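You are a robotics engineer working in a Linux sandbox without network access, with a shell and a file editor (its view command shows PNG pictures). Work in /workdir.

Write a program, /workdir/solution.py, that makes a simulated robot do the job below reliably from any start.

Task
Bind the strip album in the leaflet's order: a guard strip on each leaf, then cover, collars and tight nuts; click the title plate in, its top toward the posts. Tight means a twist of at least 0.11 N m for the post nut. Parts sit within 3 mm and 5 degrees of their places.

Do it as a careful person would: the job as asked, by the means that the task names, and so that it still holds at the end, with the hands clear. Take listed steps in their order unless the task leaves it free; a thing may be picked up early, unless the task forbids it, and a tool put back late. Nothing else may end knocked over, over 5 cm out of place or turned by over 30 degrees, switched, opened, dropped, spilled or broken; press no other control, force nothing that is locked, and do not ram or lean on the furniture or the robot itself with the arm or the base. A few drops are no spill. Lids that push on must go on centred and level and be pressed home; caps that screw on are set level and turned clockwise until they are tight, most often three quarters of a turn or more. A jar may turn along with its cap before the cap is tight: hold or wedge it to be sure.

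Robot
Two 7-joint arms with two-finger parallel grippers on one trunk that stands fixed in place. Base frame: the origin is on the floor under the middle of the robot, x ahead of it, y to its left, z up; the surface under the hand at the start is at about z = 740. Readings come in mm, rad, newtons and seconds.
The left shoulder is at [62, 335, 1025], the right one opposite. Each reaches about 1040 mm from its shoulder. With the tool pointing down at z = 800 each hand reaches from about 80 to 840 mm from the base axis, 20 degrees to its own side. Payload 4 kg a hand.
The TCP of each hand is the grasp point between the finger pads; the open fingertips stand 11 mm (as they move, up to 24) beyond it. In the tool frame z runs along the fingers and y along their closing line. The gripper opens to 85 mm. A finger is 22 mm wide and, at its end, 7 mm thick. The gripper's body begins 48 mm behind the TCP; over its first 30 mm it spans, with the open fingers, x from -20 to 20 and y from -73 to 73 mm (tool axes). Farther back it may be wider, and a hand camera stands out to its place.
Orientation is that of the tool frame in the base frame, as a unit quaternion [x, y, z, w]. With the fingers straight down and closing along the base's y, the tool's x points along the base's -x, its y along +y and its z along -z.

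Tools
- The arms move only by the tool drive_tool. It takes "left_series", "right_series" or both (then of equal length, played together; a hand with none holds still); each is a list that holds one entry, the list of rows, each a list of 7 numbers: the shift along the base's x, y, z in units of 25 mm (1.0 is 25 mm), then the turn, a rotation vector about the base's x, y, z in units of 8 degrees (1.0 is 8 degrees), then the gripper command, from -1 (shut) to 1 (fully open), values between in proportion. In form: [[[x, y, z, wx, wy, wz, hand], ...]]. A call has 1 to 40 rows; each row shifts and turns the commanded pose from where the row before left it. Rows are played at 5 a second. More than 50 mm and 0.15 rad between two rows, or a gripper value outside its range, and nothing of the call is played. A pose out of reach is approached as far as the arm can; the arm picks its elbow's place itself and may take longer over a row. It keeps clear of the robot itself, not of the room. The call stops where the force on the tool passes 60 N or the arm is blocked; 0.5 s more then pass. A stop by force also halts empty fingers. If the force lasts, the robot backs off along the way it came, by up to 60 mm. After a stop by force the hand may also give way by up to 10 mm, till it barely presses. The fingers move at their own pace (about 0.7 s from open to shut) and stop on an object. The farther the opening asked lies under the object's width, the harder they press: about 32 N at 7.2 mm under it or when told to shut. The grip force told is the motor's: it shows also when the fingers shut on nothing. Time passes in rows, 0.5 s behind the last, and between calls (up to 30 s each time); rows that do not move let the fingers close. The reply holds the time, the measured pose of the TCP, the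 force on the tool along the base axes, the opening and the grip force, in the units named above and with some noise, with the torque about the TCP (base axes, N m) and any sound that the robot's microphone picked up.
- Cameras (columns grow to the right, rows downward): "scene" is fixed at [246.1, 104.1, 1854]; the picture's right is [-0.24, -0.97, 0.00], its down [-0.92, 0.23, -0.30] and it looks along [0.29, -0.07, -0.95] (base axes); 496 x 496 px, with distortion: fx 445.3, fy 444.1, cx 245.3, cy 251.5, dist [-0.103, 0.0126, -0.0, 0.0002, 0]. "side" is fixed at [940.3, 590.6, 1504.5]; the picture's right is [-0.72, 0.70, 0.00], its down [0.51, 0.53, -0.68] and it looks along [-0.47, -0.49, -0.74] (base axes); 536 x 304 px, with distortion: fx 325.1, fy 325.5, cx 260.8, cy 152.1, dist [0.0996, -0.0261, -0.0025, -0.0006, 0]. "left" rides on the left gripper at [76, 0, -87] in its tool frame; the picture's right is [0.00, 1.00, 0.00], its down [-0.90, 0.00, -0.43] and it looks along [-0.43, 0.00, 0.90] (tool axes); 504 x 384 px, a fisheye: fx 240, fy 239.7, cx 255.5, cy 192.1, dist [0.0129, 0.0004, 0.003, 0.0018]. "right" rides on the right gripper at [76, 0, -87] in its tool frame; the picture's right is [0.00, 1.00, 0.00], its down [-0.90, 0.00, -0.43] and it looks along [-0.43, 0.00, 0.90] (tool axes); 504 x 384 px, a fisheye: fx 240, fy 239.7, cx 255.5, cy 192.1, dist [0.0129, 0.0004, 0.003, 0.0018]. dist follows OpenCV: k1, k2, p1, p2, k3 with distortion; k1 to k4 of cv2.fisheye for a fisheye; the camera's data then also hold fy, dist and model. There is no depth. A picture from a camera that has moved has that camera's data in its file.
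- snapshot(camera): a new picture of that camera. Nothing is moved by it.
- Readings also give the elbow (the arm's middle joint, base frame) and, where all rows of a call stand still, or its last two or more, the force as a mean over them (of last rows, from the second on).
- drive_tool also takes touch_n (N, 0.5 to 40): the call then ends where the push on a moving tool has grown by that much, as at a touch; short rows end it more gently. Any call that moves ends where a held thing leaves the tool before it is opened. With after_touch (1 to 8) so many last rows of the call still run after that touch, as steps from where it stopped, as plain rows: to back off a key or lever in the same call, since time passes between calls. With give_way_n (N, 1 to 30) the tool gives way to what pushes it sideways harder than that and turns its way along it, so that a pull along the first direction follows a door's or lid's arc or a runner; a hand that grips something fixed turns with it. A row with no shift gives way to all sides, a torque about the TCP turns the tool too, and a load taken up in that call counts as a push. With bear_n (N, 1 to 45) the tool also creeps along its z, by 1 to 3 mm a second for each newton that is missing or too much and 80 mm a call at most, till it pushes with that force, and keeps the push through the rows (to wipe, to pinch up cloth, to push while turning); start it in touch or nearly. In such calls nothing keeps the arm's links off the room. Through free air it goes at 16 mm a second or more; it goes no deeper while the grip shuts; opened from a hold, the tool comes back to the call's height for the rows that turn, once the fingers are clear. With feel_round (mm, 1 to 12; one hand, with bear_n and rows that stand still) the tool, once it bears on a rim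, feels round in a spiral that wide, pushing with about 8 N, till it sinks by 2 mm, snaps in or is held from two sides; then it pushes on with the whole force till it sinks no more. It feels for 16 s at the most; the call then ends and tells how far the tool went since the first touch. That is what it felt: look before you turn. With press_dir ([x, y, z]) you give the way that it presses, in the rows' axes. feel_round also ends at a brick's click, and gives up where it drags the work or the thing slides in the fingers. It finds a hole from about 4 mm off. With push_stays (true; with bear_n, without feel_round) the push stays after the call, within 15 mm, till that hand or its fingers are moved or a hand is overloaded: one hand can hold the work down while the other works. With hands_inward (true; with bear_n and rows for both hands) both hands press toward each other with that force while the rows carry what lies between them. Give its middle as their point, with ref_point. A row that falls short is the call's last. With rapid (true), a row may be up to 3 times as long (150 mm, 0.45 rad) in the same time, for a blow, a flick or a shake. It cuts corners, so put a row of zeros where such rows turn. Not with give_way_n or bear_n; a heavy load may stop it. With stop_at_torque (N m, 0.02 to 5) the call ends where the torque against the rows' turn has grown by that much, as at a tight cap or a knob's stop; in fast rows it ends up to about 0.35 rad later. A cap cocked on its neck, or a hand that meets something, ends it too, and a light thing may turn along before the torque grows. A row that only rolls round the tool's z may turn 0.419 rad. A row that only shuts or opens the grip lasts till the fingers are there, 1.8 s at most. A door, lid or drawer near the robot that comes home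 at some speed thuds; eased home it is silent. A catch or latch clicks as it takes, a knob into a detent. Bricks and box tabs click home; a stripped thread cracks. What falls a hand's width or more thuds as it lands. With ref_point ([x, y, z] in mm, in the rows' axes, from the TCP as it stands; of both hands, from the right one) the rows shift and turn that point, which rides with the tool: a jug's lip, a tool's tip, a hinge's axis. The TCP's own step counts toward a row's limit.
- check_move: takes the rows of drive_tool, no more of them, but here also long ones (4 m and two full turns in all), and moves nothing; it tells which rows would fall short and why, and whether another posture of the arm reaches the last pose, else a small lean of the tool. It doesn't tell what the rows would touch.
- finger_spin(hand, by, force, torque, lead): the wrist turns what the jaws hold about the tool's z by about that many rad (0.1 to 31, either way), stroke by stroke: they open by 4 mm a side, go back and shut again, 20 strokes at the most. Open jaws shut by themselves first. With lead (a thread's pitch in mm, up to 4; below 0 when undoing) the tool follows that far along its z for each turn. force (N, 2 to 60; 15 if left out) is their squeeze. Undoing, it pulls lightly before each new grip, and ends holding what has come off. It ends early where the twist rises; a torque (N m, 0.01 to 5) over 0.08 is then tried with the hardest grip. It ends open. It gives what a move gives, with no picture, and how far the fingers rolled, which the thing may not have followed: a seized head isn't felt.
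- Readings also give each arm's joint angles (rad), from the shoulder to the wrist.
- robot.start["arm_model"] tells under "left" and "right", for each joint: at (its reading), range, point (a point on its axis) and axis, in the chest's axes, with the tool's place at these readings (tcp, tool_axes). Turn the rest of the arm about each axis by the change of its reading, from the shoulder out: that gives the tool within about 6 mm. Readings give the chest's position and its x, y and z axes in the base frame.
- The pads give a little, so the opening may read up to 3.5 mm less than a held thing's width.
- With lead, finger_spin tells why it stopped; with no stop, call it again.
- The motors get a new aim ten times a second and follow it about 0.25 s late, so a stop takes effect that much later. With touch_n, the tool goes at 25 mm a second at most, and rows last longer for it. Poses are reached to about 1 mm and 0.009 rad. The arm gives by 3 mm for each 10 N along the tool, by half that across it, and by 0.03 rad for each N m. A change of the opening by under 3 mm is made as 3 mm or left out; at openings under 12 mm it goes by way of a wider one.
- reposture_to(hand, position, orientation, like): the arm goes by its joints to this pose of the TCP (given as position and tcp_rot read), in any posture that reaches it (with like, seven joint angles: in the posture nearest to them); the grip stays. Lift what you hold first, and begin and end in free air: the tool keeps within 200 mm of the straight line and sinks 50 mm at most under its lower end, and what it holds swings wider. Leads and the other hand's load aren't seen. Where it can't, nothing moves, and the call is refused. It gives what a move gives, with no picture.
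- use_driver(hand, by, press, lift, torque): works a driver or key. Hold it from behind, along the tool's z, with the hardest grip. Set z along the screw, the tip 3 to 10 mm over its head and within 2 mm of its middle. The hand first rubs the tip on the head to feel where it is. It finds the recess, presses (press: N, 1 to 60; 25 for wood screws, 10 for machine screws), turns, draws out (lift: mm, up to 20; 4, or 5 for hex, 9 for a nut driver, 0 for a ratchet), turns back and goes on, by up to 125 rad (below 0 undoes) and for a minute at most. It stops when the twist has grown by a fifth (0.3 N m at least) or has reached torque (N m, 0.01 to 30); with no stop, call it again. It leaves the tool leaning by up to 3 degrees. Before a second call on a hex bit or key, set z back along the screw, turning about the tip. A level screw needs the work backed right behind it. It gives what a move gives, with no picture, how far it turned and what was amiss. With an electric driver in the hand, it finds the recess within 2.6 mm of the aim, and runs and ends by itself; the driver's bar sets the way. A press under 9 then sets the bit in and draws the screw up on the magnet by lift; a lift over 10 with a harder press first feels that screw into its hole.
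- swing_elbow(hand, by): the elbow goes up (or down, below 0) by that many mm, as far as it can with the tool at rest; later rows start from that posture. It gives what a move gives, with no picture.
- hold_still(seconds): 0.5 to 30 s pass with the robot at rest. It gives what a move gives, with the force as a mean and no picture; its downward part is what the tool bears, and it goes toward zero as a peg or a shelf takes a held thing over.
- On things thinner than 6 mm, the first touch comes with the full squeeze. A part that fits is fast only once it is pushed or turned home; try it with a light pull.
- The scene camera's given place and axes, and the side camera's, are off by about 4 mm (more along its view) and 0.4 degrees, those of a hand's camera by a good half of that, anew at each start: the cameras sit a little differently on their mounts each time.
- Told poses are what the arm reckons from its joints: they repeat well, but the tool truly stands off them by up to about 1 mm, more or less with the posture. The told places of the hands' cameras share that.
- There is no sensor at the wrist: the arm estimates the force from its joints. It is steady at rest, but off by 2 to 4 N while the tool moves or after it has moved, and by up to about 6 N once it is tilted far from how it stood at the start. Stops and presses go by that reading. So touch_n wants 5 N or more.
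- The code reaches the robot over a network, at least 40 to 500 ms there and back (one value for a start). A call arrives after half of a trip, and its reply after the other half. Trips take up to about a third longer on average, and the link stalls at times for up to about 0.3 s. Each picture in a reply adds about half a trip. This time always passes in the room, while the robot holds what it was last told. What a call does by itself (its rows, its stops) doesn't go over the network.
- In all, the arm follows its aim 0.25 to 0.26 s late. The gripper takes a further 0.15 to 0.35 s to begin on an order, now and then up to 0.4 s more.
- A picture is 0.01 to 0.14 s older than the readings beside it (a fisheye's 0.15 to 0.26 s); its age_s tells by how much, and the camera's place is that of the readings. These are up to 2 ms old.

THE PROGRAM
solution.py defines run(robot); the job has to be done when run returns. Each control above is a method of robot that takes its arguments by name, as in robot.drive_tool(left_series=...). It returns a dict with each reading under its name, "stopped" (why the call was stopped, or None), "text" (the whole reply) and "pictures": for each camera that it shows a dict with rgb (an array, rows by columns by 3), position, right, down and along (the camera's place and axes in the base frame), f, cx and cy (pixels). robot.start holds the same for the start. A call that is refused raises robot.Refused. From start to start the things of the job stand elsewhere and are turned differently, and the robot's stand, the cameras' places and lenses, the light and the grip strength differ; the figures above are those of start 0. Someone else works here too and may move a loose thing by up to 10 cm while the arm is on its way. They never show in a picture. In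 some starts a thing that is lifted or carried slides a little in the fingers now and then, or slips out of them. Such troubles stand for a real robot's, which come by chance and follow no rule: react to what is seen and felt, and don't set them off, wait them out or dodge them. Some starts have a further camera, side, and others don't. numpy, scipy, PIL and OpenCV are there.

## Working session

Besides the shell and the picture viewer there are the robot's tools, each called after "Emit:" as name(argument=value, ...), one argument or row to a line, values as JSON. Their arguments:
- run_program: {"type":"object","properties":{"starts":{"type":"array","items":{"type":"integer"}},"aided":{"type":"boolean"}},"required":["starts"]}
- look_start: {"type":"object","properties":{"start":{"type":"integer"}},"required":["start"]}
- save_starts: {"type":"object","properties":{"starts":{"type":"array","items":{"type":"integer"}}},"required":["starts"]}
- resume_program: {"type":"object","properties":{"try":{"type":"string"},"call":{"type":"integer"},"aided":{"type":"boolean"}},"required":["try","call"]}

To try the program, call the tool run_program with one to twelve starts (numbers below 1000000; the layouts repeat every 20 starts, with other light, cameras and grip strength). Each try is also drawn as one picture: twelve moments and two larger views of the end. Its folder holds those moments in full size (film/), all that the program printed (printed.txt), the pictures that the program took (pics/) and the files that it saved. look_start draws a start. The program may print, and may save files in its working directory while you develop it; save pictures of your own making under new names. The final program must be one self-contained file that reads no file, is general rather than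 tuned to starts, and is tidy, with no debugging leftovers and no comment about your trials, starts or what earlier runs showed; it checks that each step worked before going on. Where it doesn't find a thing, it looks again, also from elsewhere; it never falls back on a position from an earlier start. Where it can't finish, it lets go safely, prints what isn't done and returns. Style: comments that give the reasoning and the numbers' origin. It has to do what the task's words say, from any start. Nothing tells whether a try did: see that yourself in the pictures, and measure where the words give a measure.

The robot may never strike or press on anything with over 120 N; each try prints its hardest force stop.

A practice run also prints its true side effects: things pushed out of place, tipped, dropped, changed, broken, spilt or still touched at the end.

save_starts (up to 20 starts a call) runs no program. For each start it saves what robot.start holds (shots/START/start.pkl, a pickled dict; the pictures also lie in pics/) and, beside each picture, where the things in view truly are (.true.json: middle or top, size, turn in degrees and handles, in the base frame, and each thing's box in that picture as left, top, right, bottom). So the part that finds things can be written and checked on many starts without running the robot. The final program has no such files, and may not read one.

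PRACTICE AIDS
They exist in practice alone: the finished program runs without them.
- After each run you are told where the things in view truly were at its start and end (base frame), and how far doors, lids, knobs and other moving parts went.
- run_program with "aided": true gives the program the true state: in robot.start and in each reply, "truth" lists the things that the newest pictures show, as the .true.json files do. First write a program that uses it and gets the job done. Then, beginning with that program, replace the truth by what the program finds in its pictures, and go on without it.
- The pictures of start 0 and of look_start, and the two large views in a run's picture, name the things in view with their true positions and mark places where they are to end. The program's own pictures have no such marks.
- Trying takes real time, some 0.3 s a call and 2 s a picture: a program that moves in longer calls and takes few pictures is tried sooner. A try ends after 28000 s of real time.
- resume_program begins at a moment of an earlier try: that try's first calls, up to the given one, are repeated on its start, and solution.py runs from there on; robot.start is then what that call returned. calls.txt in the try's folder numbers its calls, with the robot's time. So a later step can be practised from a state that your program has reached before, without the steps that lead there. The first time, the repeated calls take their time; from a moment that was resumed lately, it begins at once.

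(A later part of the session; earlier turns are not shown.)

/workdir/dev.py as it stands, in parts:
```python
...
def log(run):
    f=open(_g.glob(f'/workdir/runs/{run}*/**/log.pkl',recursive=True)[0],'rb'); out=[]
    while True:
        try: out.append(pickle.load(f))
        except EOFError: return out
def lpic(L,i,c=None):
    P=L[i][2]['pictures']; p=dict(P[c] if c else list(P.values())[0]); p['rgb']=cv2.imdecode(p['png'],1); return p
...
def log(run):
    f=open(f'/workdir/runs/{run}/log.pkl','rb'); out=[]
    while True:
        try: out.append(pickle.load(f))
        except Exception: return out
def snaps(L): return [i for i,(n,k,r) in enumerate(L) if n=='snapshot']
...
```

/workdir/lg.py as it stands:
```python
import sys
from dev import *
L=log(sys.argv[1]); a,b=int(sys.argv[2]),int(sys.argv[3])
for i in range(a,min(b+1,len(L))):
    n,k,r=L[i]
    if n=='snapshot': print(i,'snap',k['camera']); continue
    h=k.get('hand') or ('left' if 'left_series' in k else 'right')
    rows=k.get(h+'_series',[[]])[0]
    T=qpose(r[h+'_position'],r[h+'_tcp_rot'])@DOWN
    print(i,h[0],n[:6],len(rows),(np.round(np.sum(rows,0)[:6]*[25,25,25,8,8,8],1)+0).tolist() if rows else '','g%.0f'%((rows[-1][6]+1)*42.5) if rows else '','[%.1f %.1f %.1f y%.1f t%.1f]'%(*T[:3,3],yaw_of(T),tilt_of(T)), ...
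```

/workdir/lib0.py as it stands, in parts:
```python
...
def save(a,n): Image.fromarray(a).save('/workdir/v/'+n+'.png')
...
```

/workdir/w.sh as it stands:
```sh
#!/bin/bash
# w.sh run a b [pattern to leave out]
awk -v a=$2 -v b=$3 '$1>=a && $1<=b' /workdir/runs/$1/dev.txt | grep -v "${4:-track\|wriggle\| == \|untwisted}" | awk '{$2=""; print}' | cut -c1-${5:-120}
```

View /workdir/v/a.png

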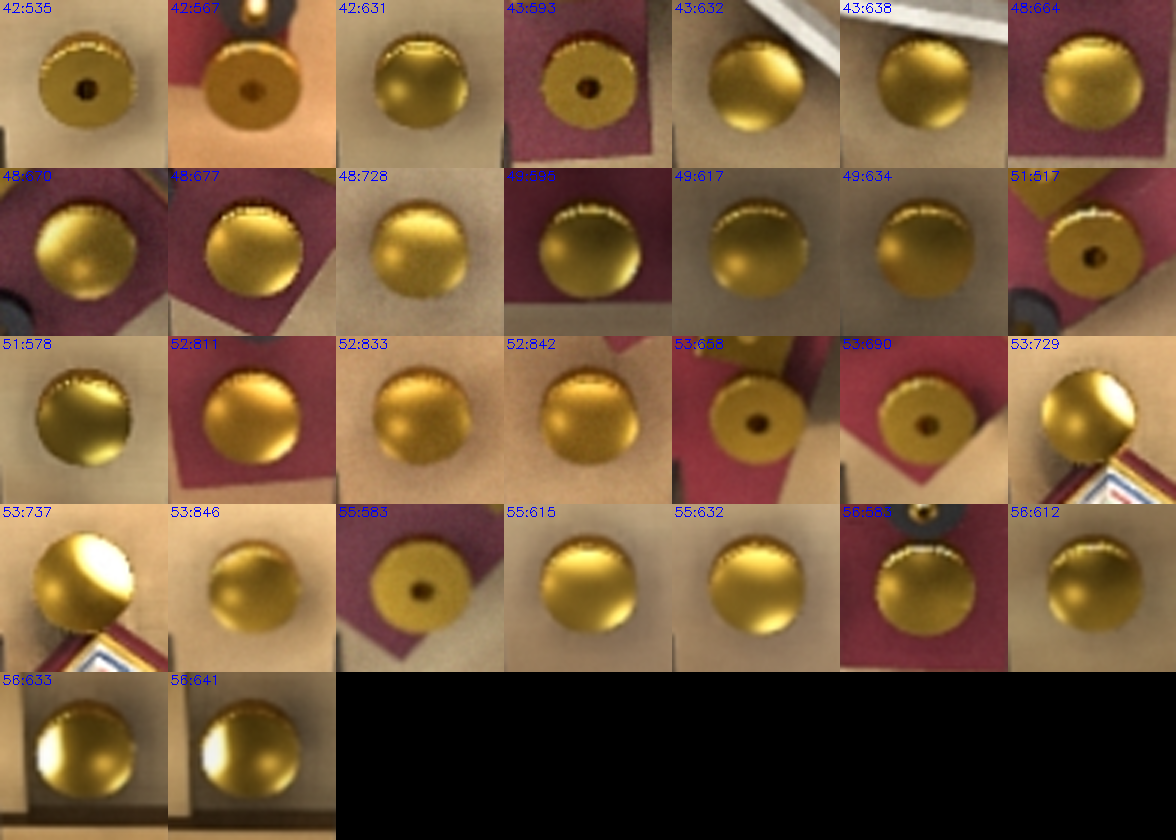

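```bash
cd /workdir && P='track\|wriggle\| == \|untwisted\|measure cover\|plan\|astray\|load'; ./w.sh 031_start48 487 545 "$P\|measure"; echo; ./w.sh 031_start51 379 435 "$P\|measure"; echo; ./w.sh 031_start52 565 697 "$P\|measure\|feel\|  title"; echo; ./w.sh 031_start45 173 190 'xx'; echo;  ./w.sh 031_start59 118 150 'plan'
```

```text
487  DROP title plate 1 5
487  TROUBLE the title plate is not in the fingers
492  agree [562.9 2.9 791.0 y-17.2 t0.0] 2.6
496  agree [561.8 3.4 791.0 y-17.6 t0.0] 0.9
498  title 0.16
500  title 0.29
502  feel right [0.2 -0.1 -0.5 -0.0 0.1 0.0] False
503  grip right title plate 20.0 [-0.0 -0.0 -27.0 0.0 0.0 180.0]
509  feel right [-0.3 -0.5 15.3 -0.1 -0.4 0.2] True
512  feel right [-0.3 -0.4 15.3 -0.2 -0.1 -0.3] True
515  feel right [-0.1 0.3 15.1 -0.1 -0.1 -0.2] True
518  feel right [-0.0 -0.8 15.3 -0.1 -0.0 -0.2] True
518  TROUBLE the title plate stays on the rim of its recess
518  set down title plate [462.9 -65.6 767.0 y162.1 t0.0]
520  feel right [-0.1 0.8 2.6 0.3 0.2 0.0] True
525  agree [460.7 -65.5 740.0 y-17.6 t0.0] 0.3
527  title 0.23
529  feel right [-0.2 0.0 0.2 -0.1 -0.1 0.1] False
530  grip right title plate 20.0 [0.1 -0.0 -27.7 0.0 0.0 180.0]
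536  feel right [-0.1 -0.2 10.1 -0.0 0.2 0.0] True
540  rise title plate [0.2 -0.1 0.2 0.0 0.0 0.4] 0.83
542  title 0.24
545  feel right [-0.0 -0.6 29.3 -0.4 0.1 -0.1] True
545  click snap
545  OK title plate 2

379  DROP title plate 4 5
379  TROUBLE the title plate is not in the fingers
384  agree [409.0 20.0 785.0 y90.8 t0.0] 0.3
386  title 0.2
389  feel left [-0.9 0.3 0.1 -0.2 0.0 -0.0] False
390  grip left title plate 20.0 [0.9 0.0 -27.5 0.0 0.0 0.0]
396  feel left [-0.3 -0.8 10.0 0.2 0.3 0.2] True
400  rise title plate [-0.1 -0.2 -2.4 0.0 0.0 1.0] 0.83
402  title 0.26
405  feel left [0.1 -0.3 32.2 0.0 0.2 -0.1] True
405  click
407  feel left [-0.8 -0.2 42.2 0.0 0.2 0.0] True
407  click
407  TROUBLE the title plate did not click
413  agree [411.0 12.5 785.0 y91.3 t0.0] 0.4
415  title 0.12
417  title 0.22
419  feel left [0.5 0.1 0.4 0.2 -0.0 -0.2] False
420  grip left title plate 20.0 [-0.5 0.0 -27.7 0.0 0.0 0.0]
426  feel left [-0.1 -0.2 9.5 0.1 -0.1 0.3] True
430  rise title plate [0.0 -0.3 1.0 0.0 0.0 0.3] 1.0
432  title 0.26
435  feel left [-0.3 -0.5 29.8 -0.2 0.0 -0.2] True
435  click snap
435  OK title plate 2

565  DROP title plate 3 5
565  TROUBLE the title plate is not in the fingers
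571  agree [657.1 -35.4 797.5 y-74.2 t0.0] 0.5
580  TROUBLE the title plate is not in the fingers
585  agree [657.0 -36.0 797.5 y-74.0 t0.0] 0.6
594  TROUBLE the title plate is not in the fingers
599  agree [656.9 -35.8 797.5 y-74.0 t0.0] 1.5
603  drag [-21.0 -36.4 0.0 0.0 0.0 0.0] [0. 0. 0.]
614  TROUBLE the title plate had to be drawn clear first
619  agree [656.7 -33.8 791.0 y-72.9 t0.0] 1.3
626  TROUBLE the title plate is not in the fingers
631  agree [655.3 -34.5 797.5 y-72.4 t0.0] 0.9
638  TROUBLE the title plate is not in the fingers
643  agree [656.1 -35.3 791.0 y-72.6 t0.0] 1.0
647  drag [0.0 -42.0 0.0 0.0 0.0 -0.0] [0. 0. 0.]
658  TROUBLE the title plate had to be drawn clear first
663  agree [657.0 -34.3 791.0 y-72.5 t0.0] 0.9
668  grip left title plate 19.9 [-10.1 -0.0 -27.3 0.0 0.0 180.0]
668  set down title plate [564.4 -64.8 767.3 y107.7 t0.0]
675  agree [563.5 -74.3 740.0 y-73.7 t0.0] 1.1
682  grip left title plate 19.9 [-0.0 -0.0 -27.4 -0.0 -0.0 -180.0]
692  rise title plate [0.1 0.3 1.0 0.0 0.0 -0.8] 1.0
697  click snap
697  OK title plate 7

173  DROP red leaf 7 7
173  TROUBLE the red leaf is not in the fingers
173  == red leaf 0
177  measure red leaf [440.4 29.1 757.8 y-92.5 t3.3] 0.73 286
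177  track [-3.7 0.3 -0.4 0.0 0.0 -0.2] posts [-0.1 0.6 0.0 0.0 0.0 -0.3] 0.28 93
177  OK red leaf 1
177  == guard strip 0
177  plan left [580.0 400.0 768.0 y-98.7 t0.0] [0.0 0.0 18.0 0.0 0.0 180.0] -0.2 25.0
180  measure guard strip [581.7 397.5 748.7 y80.7 t0.3] 1.0 150
180  plan left [581.7 397.6 767.8 y-99.4 t0.0] [0.0 0.0 18.0 0.0 0.0 180.0] -0.8 25.0
182  measure guard strip [581.6 397.4 748.8 y80.6 t0.6] 0.99 150
182  agree [581.7 397.7 749.8 y80.5 t0.0] 0.1
182  plan left [581.7 397.7 767.8 y-99.5 t0.0] [0.0 0.0 18.0 -0.0 -0.0 -180.0] -0.8 25.0
184  feel left [-0.3 -0.0 -0.0 -0.0 0.2 0.1] False
185  grip left guard strip 14.8 [0.3 -0.0 -18.3 -0.0 -0.0 -180.0]
187  load [0.6 -0.1 0.4 -0.1 -0.2 0.2] 0.97 14.8
187  measure red leaf [437.6 29.2 760.2 y-92.0 t0.0] 0.59 241
187  set down guard strip [378.0 -143.8 767.9 y94.3 t0.2]
189  feel left [1.0 -0.2 -0.1 -0.0 0.1 -0.0] False

118  DROP blue leaf 5 8
118  TROUBLE the blue leaf is not in the fingers
118  == blue leaf 0
122  measure blue leaf [475.9 -77.5 751.5 y-39.2 t4.5] 0.61 287
124  measure blue leaf [480.1 -72.4 758.7 y-39.5 t1.6] 0.69 250
126  measure blue leaf [476.0 -77.0 750.8 y-39.4 t4.3] 0.54 273
128  measure blue leaf [475.7 -77.2 753.9 y-39.1 t6.7] 0.55 288
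128  leaning blue leaf [476.0 -76.9 777.8 y-37.9 t51.1] 0.85 277
130  measure blue leaf [475.2 -79.0 778.0 y-39.2 t51.7] 0.93 270
130  agree [475.2 -79.0 778.0 y-39.2 t51.7] 2.3
132  measure blue leaf [475.5 -77.8 776.9 y-39.5 t52.0] 0.89 250
134  measure blue leaf [475.5 -78.2 777.3 y-39.2 t51.3] 0.94 269
134  agree [475.5 -78.2 777.3 y-39.2 t51.3] 0.4
136  feel left [-0.3 0.6 3.3 -0.0 0.2 0.2] False
136  TROUBLE something is in the way of the blue leaf
136  == blue leaf 0
138  measure blue leaf [491.6 -62.6 772.4 y-38.6 t10.7] 0.54 264
138  leaning blue leaf [492.1 -57.4 766.7 y-38.7 t14.0] 0.65 264
144  leaf [475.5 -78.2 750.0 y-40.5 t0.0] 0.88 [ 0.64 41.67]
144  leaf [475.1 -77.4 754.0 y-39.3 t0.0] 0.9 [ 0.64 41.79]
144  around blue leaf [(0.2, '[455.3 62.8 754.0 y-7.8 t0.0]'), (0.18, '[499.5 -54.2 750.0 y-40.5 t0.0]'), (0.16, '[498.4
```

```bash
cd /workdir && cat > cr.py <<'E'
import sys
from dev import *
ims=[]
for a in sys.argv[2:]:
    run,idx=a.split(':'); L=log(run); S=snaps(L)
    for i in idx.split(','):
        i=min(s for s in S if s>=int(i))
        im=lpic(L,i)['rgb']; im=cv2.resize(im,(504,384)) if im.shape[:2]!=(384,504) else im
        im=im[20:290,90:420].copy(); cv2.putText(im,run[9:]+':%d'%i,(4,14),0,0.5,(0,0,255),1); ims.append(im)
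n=int(sys.argv[1])
while len(ims)%n: ims.append(ims[0]*0)
save(np.vstack([np.hstack(ims[i:i+n]) for i in range(0,len(ims),n)]),'s')
E
python cr.py 4 031_start45:177,193 031_start59:134,138 031_start40:430,440,470 031_start43:380 031_start48:496,507 031_start52:571,585; ./w.sh 031_start40 426 460 'plan\| == \|track'; ./w.sh 031_start43 220 282 'plan\| == \|track\|load\|wriggle'
```

```text
426  DROP cover 2 8
426  TROUBLE the cover is not in the fingers
430  measure cover [588.7 -3.0 781.6 y-173.2 t12.2] 0.74 246
432  measure cover [586.0 -2.8 786.3 y-173.2 t11.4] 0.68 213
434  measure cover [584.2 -0.5 774.8 y-173.2 t9.5] 0.6 223
436  measure cover [587.6 -2.9 779.6 y-173.3 t7.1] 0.53 253
436  leaning cover [584.7 -3.4 779.5 y-173.3 t4.6] 0.7 246
442  around cover [(0.36, '[592.7 -53.7 750.0 y9.0 t0.0]'), (0.25, '[594.5 -53.3 784.0 y-173.2 t0.0]'), (0.14, '[586.5 1
457  survey cover [(0.4, '[594.0 -60.0 750.0 y4.5 t0.0]'), (0.04, '[538.0 56.0 750.0 y-81.0 t0.0]'), (-0.02, '[646.0 68.
457  survey title plate [(0.91, '[407.5 -370.0 750.0 y62.3 t0.0]'), (0.31, '[527.5 420.0 750.0 y-90.0 t0.0]'), (0.3, '[4
457  survey collar [(0.89, '[672.5 175.0 740.0 y-0.0 t0.0]'), (0.87, '[682.5 -137.5 740.0 y-0.0 t0.0]'), (0.56, '[392.5 
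457  survey nut [(0.81, '[462.5 -85.0 740.0 y-0.0 t0.0]'), (0.79, '[662.5 250.0 740.0 y-0.0 t0.0]'), (0.67, '[395.0 -402
220  DROP guard strip 25 29
220  TROUBLE the guard strip is not in the fingers
223  measure guard strip [391.2 -16.1 743.5 y-86.5 t2.2] 0.74 150
225  measure guard strip [391.3 -15.0 742.0 y-86.7 t3.8] 0.73 150
225  agree [391.6 -15.2 739.9 y-86.7 t0.0] 0.9
227  feel left [0.0 -0.0 0.1 0.1 0.1 0.2] False
228  TROUBLE the guard strip is not in the fingers
231  measure guard strip [388.8 -15.4 751.0 y-85.8 t0.3] 0.45 150
231  leaning guard strip [390.5 -16.8 749.6 y-81.1 t70.9] 0.68 150
237  around guard strip [(0.5, '[588.4 113.6 772.0 y-92.9 t0.0]'), (0.48, '[394.2 -15.3 750.0 y-87.1 t0.0]'), (0.48, '[5
239  measure guard strip [601.2 87.7 771.0 y-94.0 t1.5] 0.37 150
239  leaning guard strip [602.2 82.0 770.9 y-106.4 t72.0] 0.54 143
241  measure guard strip [399.2 -14.5 750.2 y-85.8 t0.9] 0.43 150
241  leaning guard strip [390.3 -16.4 754.9 y-75.3 t72.6] 0.68 150
244  measure guard strip [583.2 5.0 770.9 y-94.3 t0.7] 0.38 125
244  leaning guard strip [595.7 13.7 772.2 y-82.5 t69.1] 0.55 138
259  leaf [430.0 164.0 750.0 y-85.5 t0.0] 0.92 [ 0.42 269.18]
259  leaf [346.0 -196.0 750.0 y85.5 t0.0] 0.89 [ 0.72 26.14]
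259  survey cover [(0.66, '[614.0 -332.0 750.0 y-90.0 t0.0]'), (0.27, '[578.0 -36.0 750.0 y-9.0 t0.0]'), (0.06, '[442.0 
259  survey guard strip [(0.95, '[277.5 360.0 750.0 y84.2 t0.0]'), (0.94, '[455.0 342.5 750.0 y84.2 t0.0]'), (0.54, '[89
259  survey title plate [(0.9, '[527.5 -332.5 750.0 y-90.0 t0.0]'), (0.56, '[550.0 -305.0 750.0 y-0.0 t0.0]'), (0.51, '[
259  survey collar [(0.94, '[265.0 -305.0 740.0 y-0.0 t0.0]'), (0.93, '[287.5 -180.0 740.0 y-0.0 t0.0]'), (0.6, '[512.5 
259  survey nut [(0.92, '[377.5 -45.0 740.0 y-0.0 t0.0]'), (0.9, '[407.5 2.5 740.0 y-0.0 t0.0]'), (0.66, '[530.0 -367.5 
261  measure guard strip [455.8 341.3 749.1 y84.5 t0.2] 1.0 150
263  measure guard strip [456.1 341.4 749.9 y84.5 t0.4] 1.0 150
263  agree [456.1 341.4 750.0 y84.5 t0.0] 0.3
265  feel left [0.4 -0.3 -0.7 -0.2 -0.2 0.1] False
266  grip left guard strip 14.9 [-0.4 -0.0 -21.4 0.0 0.0 180.0]
268  measure green leaf [474.8 -6.9 765.8 y-86.9 t0.0] 0.9 225
273  entered 59.8
275  feel left [0.6 0.1 0.5 -0.1 0.2 -0.2] False
277  astray left [ 0.5 -0.3 1.7 0.1 0.1 0.2]
280  measure guard strip [494.5 -7.2 771.4 y-86.6 t0.9] 0.91 150
282  measure guard strip [493.8 -6.4 770.2 y-87.0 t1.5] 0.88 150
282  OK guard strip 2
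```

View /workdir/v/s.png

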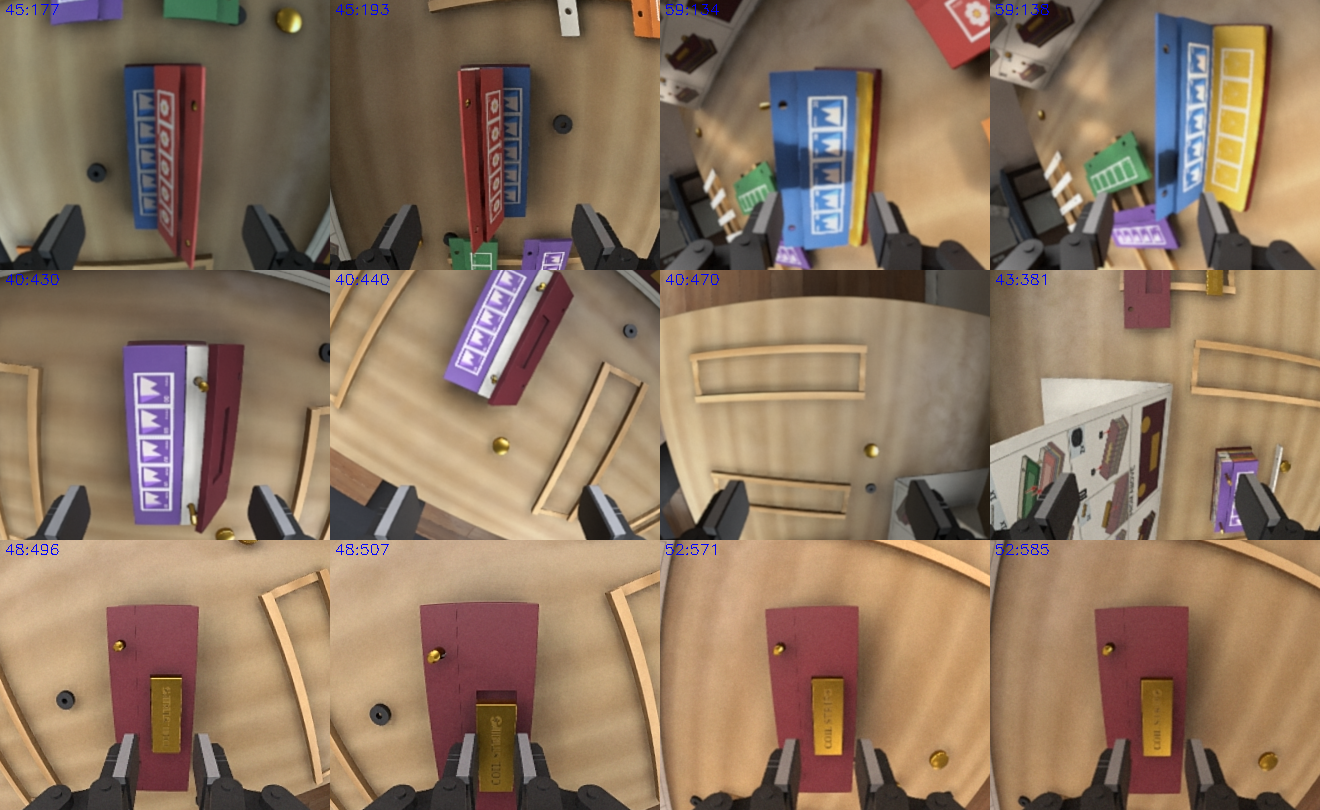

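```bash
cd /workdir && P='track\| == \|untwisted\|measure cover\|astray\|load'; ./w.sh 031_start48 658 728 "$P\|plan" 110; echo; ./w.sh 031_start52 484 499 "$P\|measure" 90; echo; ./w.sh 031_start53 410 416 "$P\|measure" 90;echo;  ./w.sh 031_start52 219 300 "$P\|measure\|plan" 100; python cr.py 4 031_start48:689,693 031_start42:604,626 031_start43:632,660 031_start51:545,549 031_start53:729,765 031_start52:232,260
```

```text
658  DROP nut 12 15
658  TROUBLE the nut is not in the fingers
662  measure nut [512.4 18.3 791.0 y-107.8 t0.0] 0.92 40
664  measure nut [511.9 18.6 791.0 y-107.8 t0.0] 0.92 40
664  agree [511.9 18.6 791.0 y-107.8 t0.0] 0.6
666  feel left [-0.2 0.4 3.3 -0.3 0.2 -0.0] False
666  TROUBLE something is in the way of the nut
668  measure nut [512.3 18.6 791.0 y-107.8 t0.0] 0.82 40
670  measure nut [512.1 19.4 791.0 y-107.8 t0.0] 0.8 40
670  agree [512.1 19.4 791.0 y-107.8 t0.0] 0.8
672  feel left [-0.4 -0.9 3.3 -0.2 0.1 0.0] False
672  TROUBLE something is in the way of the nut
675  measure nut [512.4 17.7 791.0 y-107.8 t0.0] 0.88 40
677  measure nut [511.7 18.0 791.0 y-107.8 t0.0] 0.92 40
677  agree [511.7 18.0 791.0 y-107.8 t0.0] 0.7
677  drag [42.0 0.0 0.0 0.0 0.0 0.0] [0. 0. 0.]
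679  feel right [-0.4 -0.2 65.9 -0.1 0.0 -0.1] True
682  feel right [-0.5 0.2 66.2 0.1 -0.2 -0.1] True
685  feel right [-1.7 -1.6 65.9 0.1 -0.0 0.0] True
687  TROUBLE the nut had to be drawn clear first
690  measure nut [541.3 10.8 791.0 y-107.8 t0.0] 0.4 40
696  around nut [(0.79, '[483.2 1.4 740.0 y-0.0 t0.0]'), (0.43, '[502.6 -3.8 791.0 y-18.0 t0.0]'), (0.41, '[55
698  measure nut [484.7 2.2 740.0 y-0.0 t0.0] 0.32 40
700  measure nut [539.0 11.6 791.0 y-18.0 t0.0] 0.4 40
703  measure nut [580.6 0.2 797.5 y-0.0 t0.0] 0.4 40
720  survey nut [(0.87, '[482.5 2.5 740.0 y-0.0 t0.0]'), (0.75, '[745.0 345.0 740.0 y-0.0 t0.0]'), (0.72, '[59
722  measure nut [485.8 3.0 740.0 y-0.0 t0.0] 0.32 40
726  measure nut [745.6 345.2 740.0 y-0.0 t0.0] 1.0 40
728  measure nut [744.7 345.2 740.0 y-0.0 t0.0] 0.9 40
728  agree [744.7 345.2 740.0 y-0.0 t0.0] 0.9

484  wriggle [-0.2 0.5 3.5 -0.1 -0.1 -0.1]
485  feel left [-0.3 0.4 7.0 -0.3 -0.1 -0.1] False
487  wriggle [0.3 -0.1 3.0 -0.2 0.1 -0.1]
488  feel left [0.1 -0.4 2.3 -0.1 0.0 -0.1] False
490  wriggle [0.3 0.5 3.3 -0.2 0.1 -0.1]
491  feel left [-0.2 0.7 3.2 -0.1 0.0 -0.1] False
493  wriggle [0.4 0.5 4.7 -0.2 0.1 -0.1]
494  feel left [0.5 0.4 4.1 -0.1 0.0 -0.1] False
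496  wriggle [-0.1 0.8 4.9 -0.1 0.0 -0.1]
497  feel left [-0.1 0.9 5.0 -0.2 0.1 -0.1] False
498  TROUBLE the guard strip sticks on the posts
498  set down guard strip [541.4 164.4 768.4 y90.7 t0.4]

410  wriggle [-0.0 0.0 3.5 -0.1 0.2 -0.0]
411  feel left [-0.2 -0.0 7.3 -0.3 0.2 -0.0] False
413  wriggle [-0.1 0.2 5.0 0.2 0.2 -0.0]
414  feel left [-0.2 0.2 7.3 0.1 0.1 -0.0] False
416  wriggle [-0.6 0.6 4.8 0.1 0.1 -0.0]

219  DROP red leaf 1 7
219  TROUBLE the red leaf is not in the fingers
230  leaning red leaf [620.4 -35.5 752.8 y-73.3 t25.8] 0.97 267
232  agree [620.8 -35.7 752.4 y-73.6 t25.5] 0.5
234  feel left [-0.5 -1.5 2.8 -0.5 0.1 -0.1] False
234  TROUBLE something is in the way of the red leaf
238  agree [621.4 -35.8 751.6 y-73.0 t24.9] 1.2
240  feel left [-0.5 -0.7 4.5 -0.0 0.2 0.4] True
240  TROUBLE something is in the way of the red leaf
244  agree [621.3 -35.7 751.8 y-72.9 t24.5] 0.8
244  drag [31.5 -54.6 0.0 0.0 0.0 0.0] [0.29 0.03 0.03]
247  feel left [-0.5 -5.5 18.5 -0.1 -0.1 0.2] True
250  feel left [-0.3 -3.4 12.1 0.1 0.1 0.1] True
253  feel left [0.8 -0.6 4.0 0.0 0.0 -0.0] True
255  TROUBLE the red leaf had to be drawn clear first
260  agree [617.4 -42.6 750.9 y-72.8 t22.0] 0.9
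262  feel left [-0.2 -1.8 3.8 -0.3 -0.0 0.2] False
262  TROUBLE something is in the way of the red leaf
266  agree [616.8 -42.6 750.1 y-72.7 t21.6] 0.7
268  feel left [-0.2 -2.0 4.2 -0.7 0.2 0.2] False
268  TROUBLE something is in the way of the red leaf
272  agree [616.4 -42.6 749.8 y-72.8 t21.9] 0.9
272  drag [31.5 -54.6 0.0 0.0 0.0 -0.0] [0.12 0.04 0.08]
275  feel left [-0.4 -4.7 17.9 -0.1 -0.0 -0.1] True
278  feel left [0.2 -1.7 10.5 0.0 0.0 -0.1] True
281  feel left [0.3 -2.6 9.8 0.2 -0.0 -0.0] True
283  TROUBLE the red leaf had to be drawn clear first
288  agree [591.8 -78.5 740.3 y-71.7 t0.0] 1.2
290  feel left [0.2 -0.1 -0.5 -0.2 0.0 0.1] False
291  grip left red leaf 38.2 [-0.4 -8.7 -23.7 0.0 0.0 180.0]
294  TROUBLE the red leaf is not in the fingers
```

View /workdir/v/s.png

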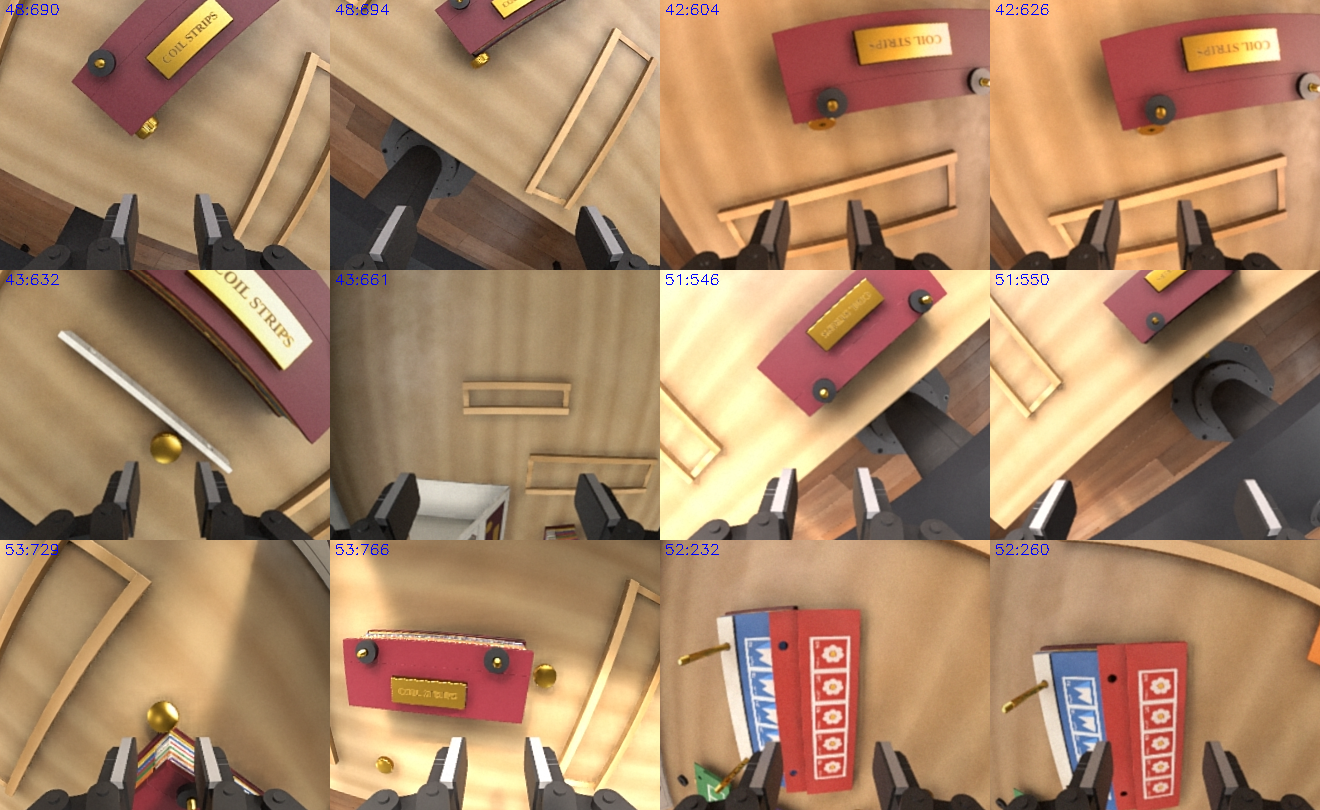

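```bash
cd /workdir && for f in runs/031*/dev.txt; do awk -v f=${f:9:7} '/  grip .* leaf 3[0-9]/{g=$0; n++} /entered/{if(g){ok++}; g=""} /set down/{if(g) sd++; g=""} /TROUBLE/{if(g){print f,g,"=>",$0}; g=""} END{print f,n,ok,sd}' $f; done | cut -c1-170; ./w.sh 031_start53 400 424 'plan\|measure' ; ./w.sh 031_start52 476 484 'plan\|measure'; python lg.py 031_start52 483 497 | cut -c1-140; ./w.sh 031_start53 727 770 'track\|measure cover\|rise' | head -30
```

```text
start40 2 1 1
start42 2 2 
start43 1  1
start45 1  1
start48 3  3
start49 2  2
start51 2  2
start52 291 571s   grip left red leaf 38.2 [-0.4 -8.7 -23.7 0.0 0.0 180.0] => 294 575s TROUBLE the red leaf is not in the fingers
start52 3 1 1
start53 165 340s   grip left blue leaf 38.4 [1.3 -8.7 -25.6 0.0 0.0 180.0] => 167 343s TROUBLE the blue leaf has shifted in the fingers
start53 3  2
start55 3 1 2
start56 3 1 2
start59 1  1
401  feel left [0.2 0.2 0.5 0.2 0.2 -0.0] False
402  grip left guard strip 14.8 [-0.4 -0.0 -19.0 -0.0 -0.0 -180.0]
404  load [0.0 0.4 -0.4 -0.1 0.0 -0.4] 0.9 14.8
404  track [1.2 0.1 0.0 0.0 0.0 -0.1] posts [-0.1 -0.5 -0.0 0.0 0.0 0.3] 0.88 113
406  load [0.3 -0.0 0.5 0.0 -0.3 -0.1] 0.88 14.8
409  load [0.0 -0.0 0.3 -0.1 -0.2 -0.1] 0.9 14.8
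409  entered 59.9
410  wriggle [-0.0 0.0 3.5 -0.1 0.2 -0.0]
411  feel left [-0.2 -0.0 7.3 -0.3 0.2 -0.0] False
413  wriggle [-0.1 0.2 5.0 0.2 0.2 -0.0]
414  feel left [-0.2 0.2 7.3 0.1 0.1 -0.0] False
416  wriggle [-0.6 0.6 4.8 0.1 0.1 -0.0]
417  feel left [-0.6 0.5 7.1 0.1 0.1 -0.0] False
419  wriggle [-0.2 0.6 4.5 0.3 0.1 -0.0]
420  feel left [-0.1 0.8 4.2 0.3 0.1 -0.0] False
422  wriggle [0.4 1.4 5.6 0.3 0.1 -0.0]
423  feel left [0.4 1.4 4.7 0.3 0.1 -0.0] False
424  TROUBLE the guard strip sticks on the posts
424  == guard strip 0
424  set down guard strip [461.5 200.5 768.5 y95.1 t0.5]
476  grip left guard strip 14.8 [0.4 -0.0 -18.4 -0.0 -0.0 -180.0]
478  load [0.5 0.5 -0.4 -0.1 0.6 -0.6] 1.0 14.8
478  track [1.2 0.5 -0.1 0.0 0.0 -0.7] posts [-0.1 -0.6 -0.0 0.0 0.0 0.6] 0.98 121
480  load [0.1 -0.1 0.2 0.2 -0.2 -0.1] 0.97 14.8
483  load [0.1 -0.0 0.1 -0.3 -0.0 -0.1] 1.0 14.8
483  entered 61.1
484  wriggle [-0.2 0.5 3.5 -0.1 -0.1 -0.1]
483 snap left
484 l drive_ 21 [0.0, 0.0, -5.0, 0.0, 0.0, 0.0] g7 [683.8 -24.0 817.1 y107.2 t0.3] [-1.1, 0.7, 2.4] 0.22 gap 14.8 40.6    
485 l drive_ 3 [0.0, 0.0, -3.6, 0.0, 0.0, 0.0] g7 [683.9 -24.0 817.0 y107.2 t0.3] [-2.6, 1.5, 7.1] 0.22 gap 14.8 41.2    
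486 l drive_ 3 [0.0, 0.0, 7.0, 0.0, 0.0, 0.0] g7 [683.7 -24.2 817.7 y107.2 t0.4] [-0.3, -0.1, -1.4] 0.22 gap 14.8 41.5    
487 l drive_ 21 [0.0, 0.0, -5.0, 0.0, 0.0, 0.0] g7 [684.2 -23.3 815.0 y107.2 t0.5] [0.1, -0.1, -0.9] 0.12 gap 14.8 40.6    
488 l drive_ 2 [0.0, 0.0, -2.0, 0.0, 0.0, 0.0] g7 [684.5 -23.5 812.3 y107.2 t0.4] [0.3, -1.6, -0.4] 0.16 gap 14.8 40.3    
489 l drive_ 2 [0.0, 0.0, 2.3, 0.0, 0.0, 0.0] g7 [684.4 -23.7 814.9 y107.2 t0.5] [-0.3, 0.6, -1.1] -0.03 gap 14.8 40.5    
490 l drive_ 21 [0.0, 0.0, -5.0, 0.0, 0.0, 0.0] g7 [683.6 -23.5 810.6 y107.2 t0.5] [0.3, -1.3, -0.8] 0.1 gap 14.8 40.4    
491 l drive_ 2 [0.0, 0.0, 2.7, 0.0, 0.0, 0.0] g7 [683.6 -24.1 813.2 y107.2 t0.4] [1.0, 0.9, -2.8] 0.01 gap 14.8 41.2    
492 l drive_ 2 [0.0, 0.0, 3.2, 0.0, 0.0, 0.0] g7 [683.7 -24.0 816.9 y107.2 t0.5] [0.1, 0.2, -0.8] 0.02 gap 14.8 41.8    
493 l drive_ 21 [0.0, 0.0, -5.0, 0.0, 0.0, 0.0] g7 [683.6 -23.4 812.9 y107.2 t0.5] [0.6, -0.6, -1.9] 0.03 gap 14.8 41.0    
494 l drive_ 2 [0.0, 0.0, 1.8, 0.0, 0.0, 0.0] g7 [683.7 -23.3 814.1 y107.2 t0.4] [0.9, -0.7, -0.2] 0.01 gap 14.8 40.7    
495 l drive_ 2 [0.0, 0.0, 4.1, 0.0, 0.0, 0.0] g7 [683.5 -24.3 818.2 y107.2 t0.5] [0.2, 0.6, -1.2] 0.05 gap 14.8 40.4    
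496 l drive_ 21 [0.0, 0.0, -5.0, 0.0, 0.0, 0.0] g7 [683.4 -24.0 814.0 y107.2 t0.4] [0.0, -0.6, -0.4] 0.18 gap 14.8 40.7    
497 l drive_ 2 [0.0, 0.0, 0.9, 0.0, 0.0, 0.0] g7 [683.3 -24.0 815.0 y107.2 t0.5] [0.2, -1.1, -1.4] 0.13 gap 14.8 41.1    
727  measure nut [613.0 111.5 750.0 y-0.0 t0.0] 0.72 40
727  plan right [613.0 111.5 774.6 y-135.0 t0.0] [0.0 0.0 24.6 -0.0 -0.0 -135.0] 1.3 31.0
729  measure nut [613.3 111.7 750.0 y-0.0 t0.0] 0.78 40
729  agree [613.3 111.7 750.0 y-0.0 t0.0] 0.3
729  plan right [613.3 111.7 774.6 y-135.0 t0.0] [0.0 0.0 24.6 -0.0 -0.0 -135.0] 1.3 31.0
731  feel right [0.2 0.2 -0.6 -0.1 0.0 0.4] False
732  TROUBLE the nut is not in the fingers
732  == nut 0
733  plan right [613.9 112.6 764.6 y-105.4 t0.0] [0.0 0.0 24.6 -0.0 -0.0 -105.0] 5.7 31.0
735  measure nut [613.7 109.8 740.0 y-0.4 t0.0] 0.7 40
735  plan right [613.7 109.8 764.6 y-135.4 t0.0] [0.0 0.0 24.6 -0.0 -0.0 -135.0] 11.2 31.0
737  measure nut [616.0 112.5 750.0 y-0.4 t0.0] 0.72 40
737  agree [612.2 108.9 740.0 y-0.4 t0.0] 1.7
737  plan right [612.2 108.9 764.6 y-135.4 t0.0] [0.0 0.0 24.6 -0.0 -0.0 -135.0] 10.5 31.0
739  feel right [-0.1 -0.1 0.0 0.1 -0.0 -0.1] False
740  grip right nut 20.4 [0.1 -0.0 -24.8 0.0 0.0 0.0]
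742  load [2.0 0.1 0.0 -0.0 -0.0 -0.0] 0.75 20.4
744  load [0.7 0.1 0.0 -0.0 0.0 0.0] 0.83 20.4
746  feel right [0.4 -0.2 6.1 -0.1 0.3 0.1] True
747  wriggle [-0.4 0.4 2.3 0.0 -0.0 -0.0]
751  astray right [ 0.1 0.9 1.3 0. -0.3 -0.2]
758  TROUBLE the nut is not in its place
758  == nut 0
764  plan right [608.2 -21.6 824.7 y-168.3 t0.0] [0.0 0.1 24.5 -0.1 0.4 120.0] 0.6 31.0
766  measure nut [608.0 -52.4 800.2 y71.7 t0.0] 0.32 40
```

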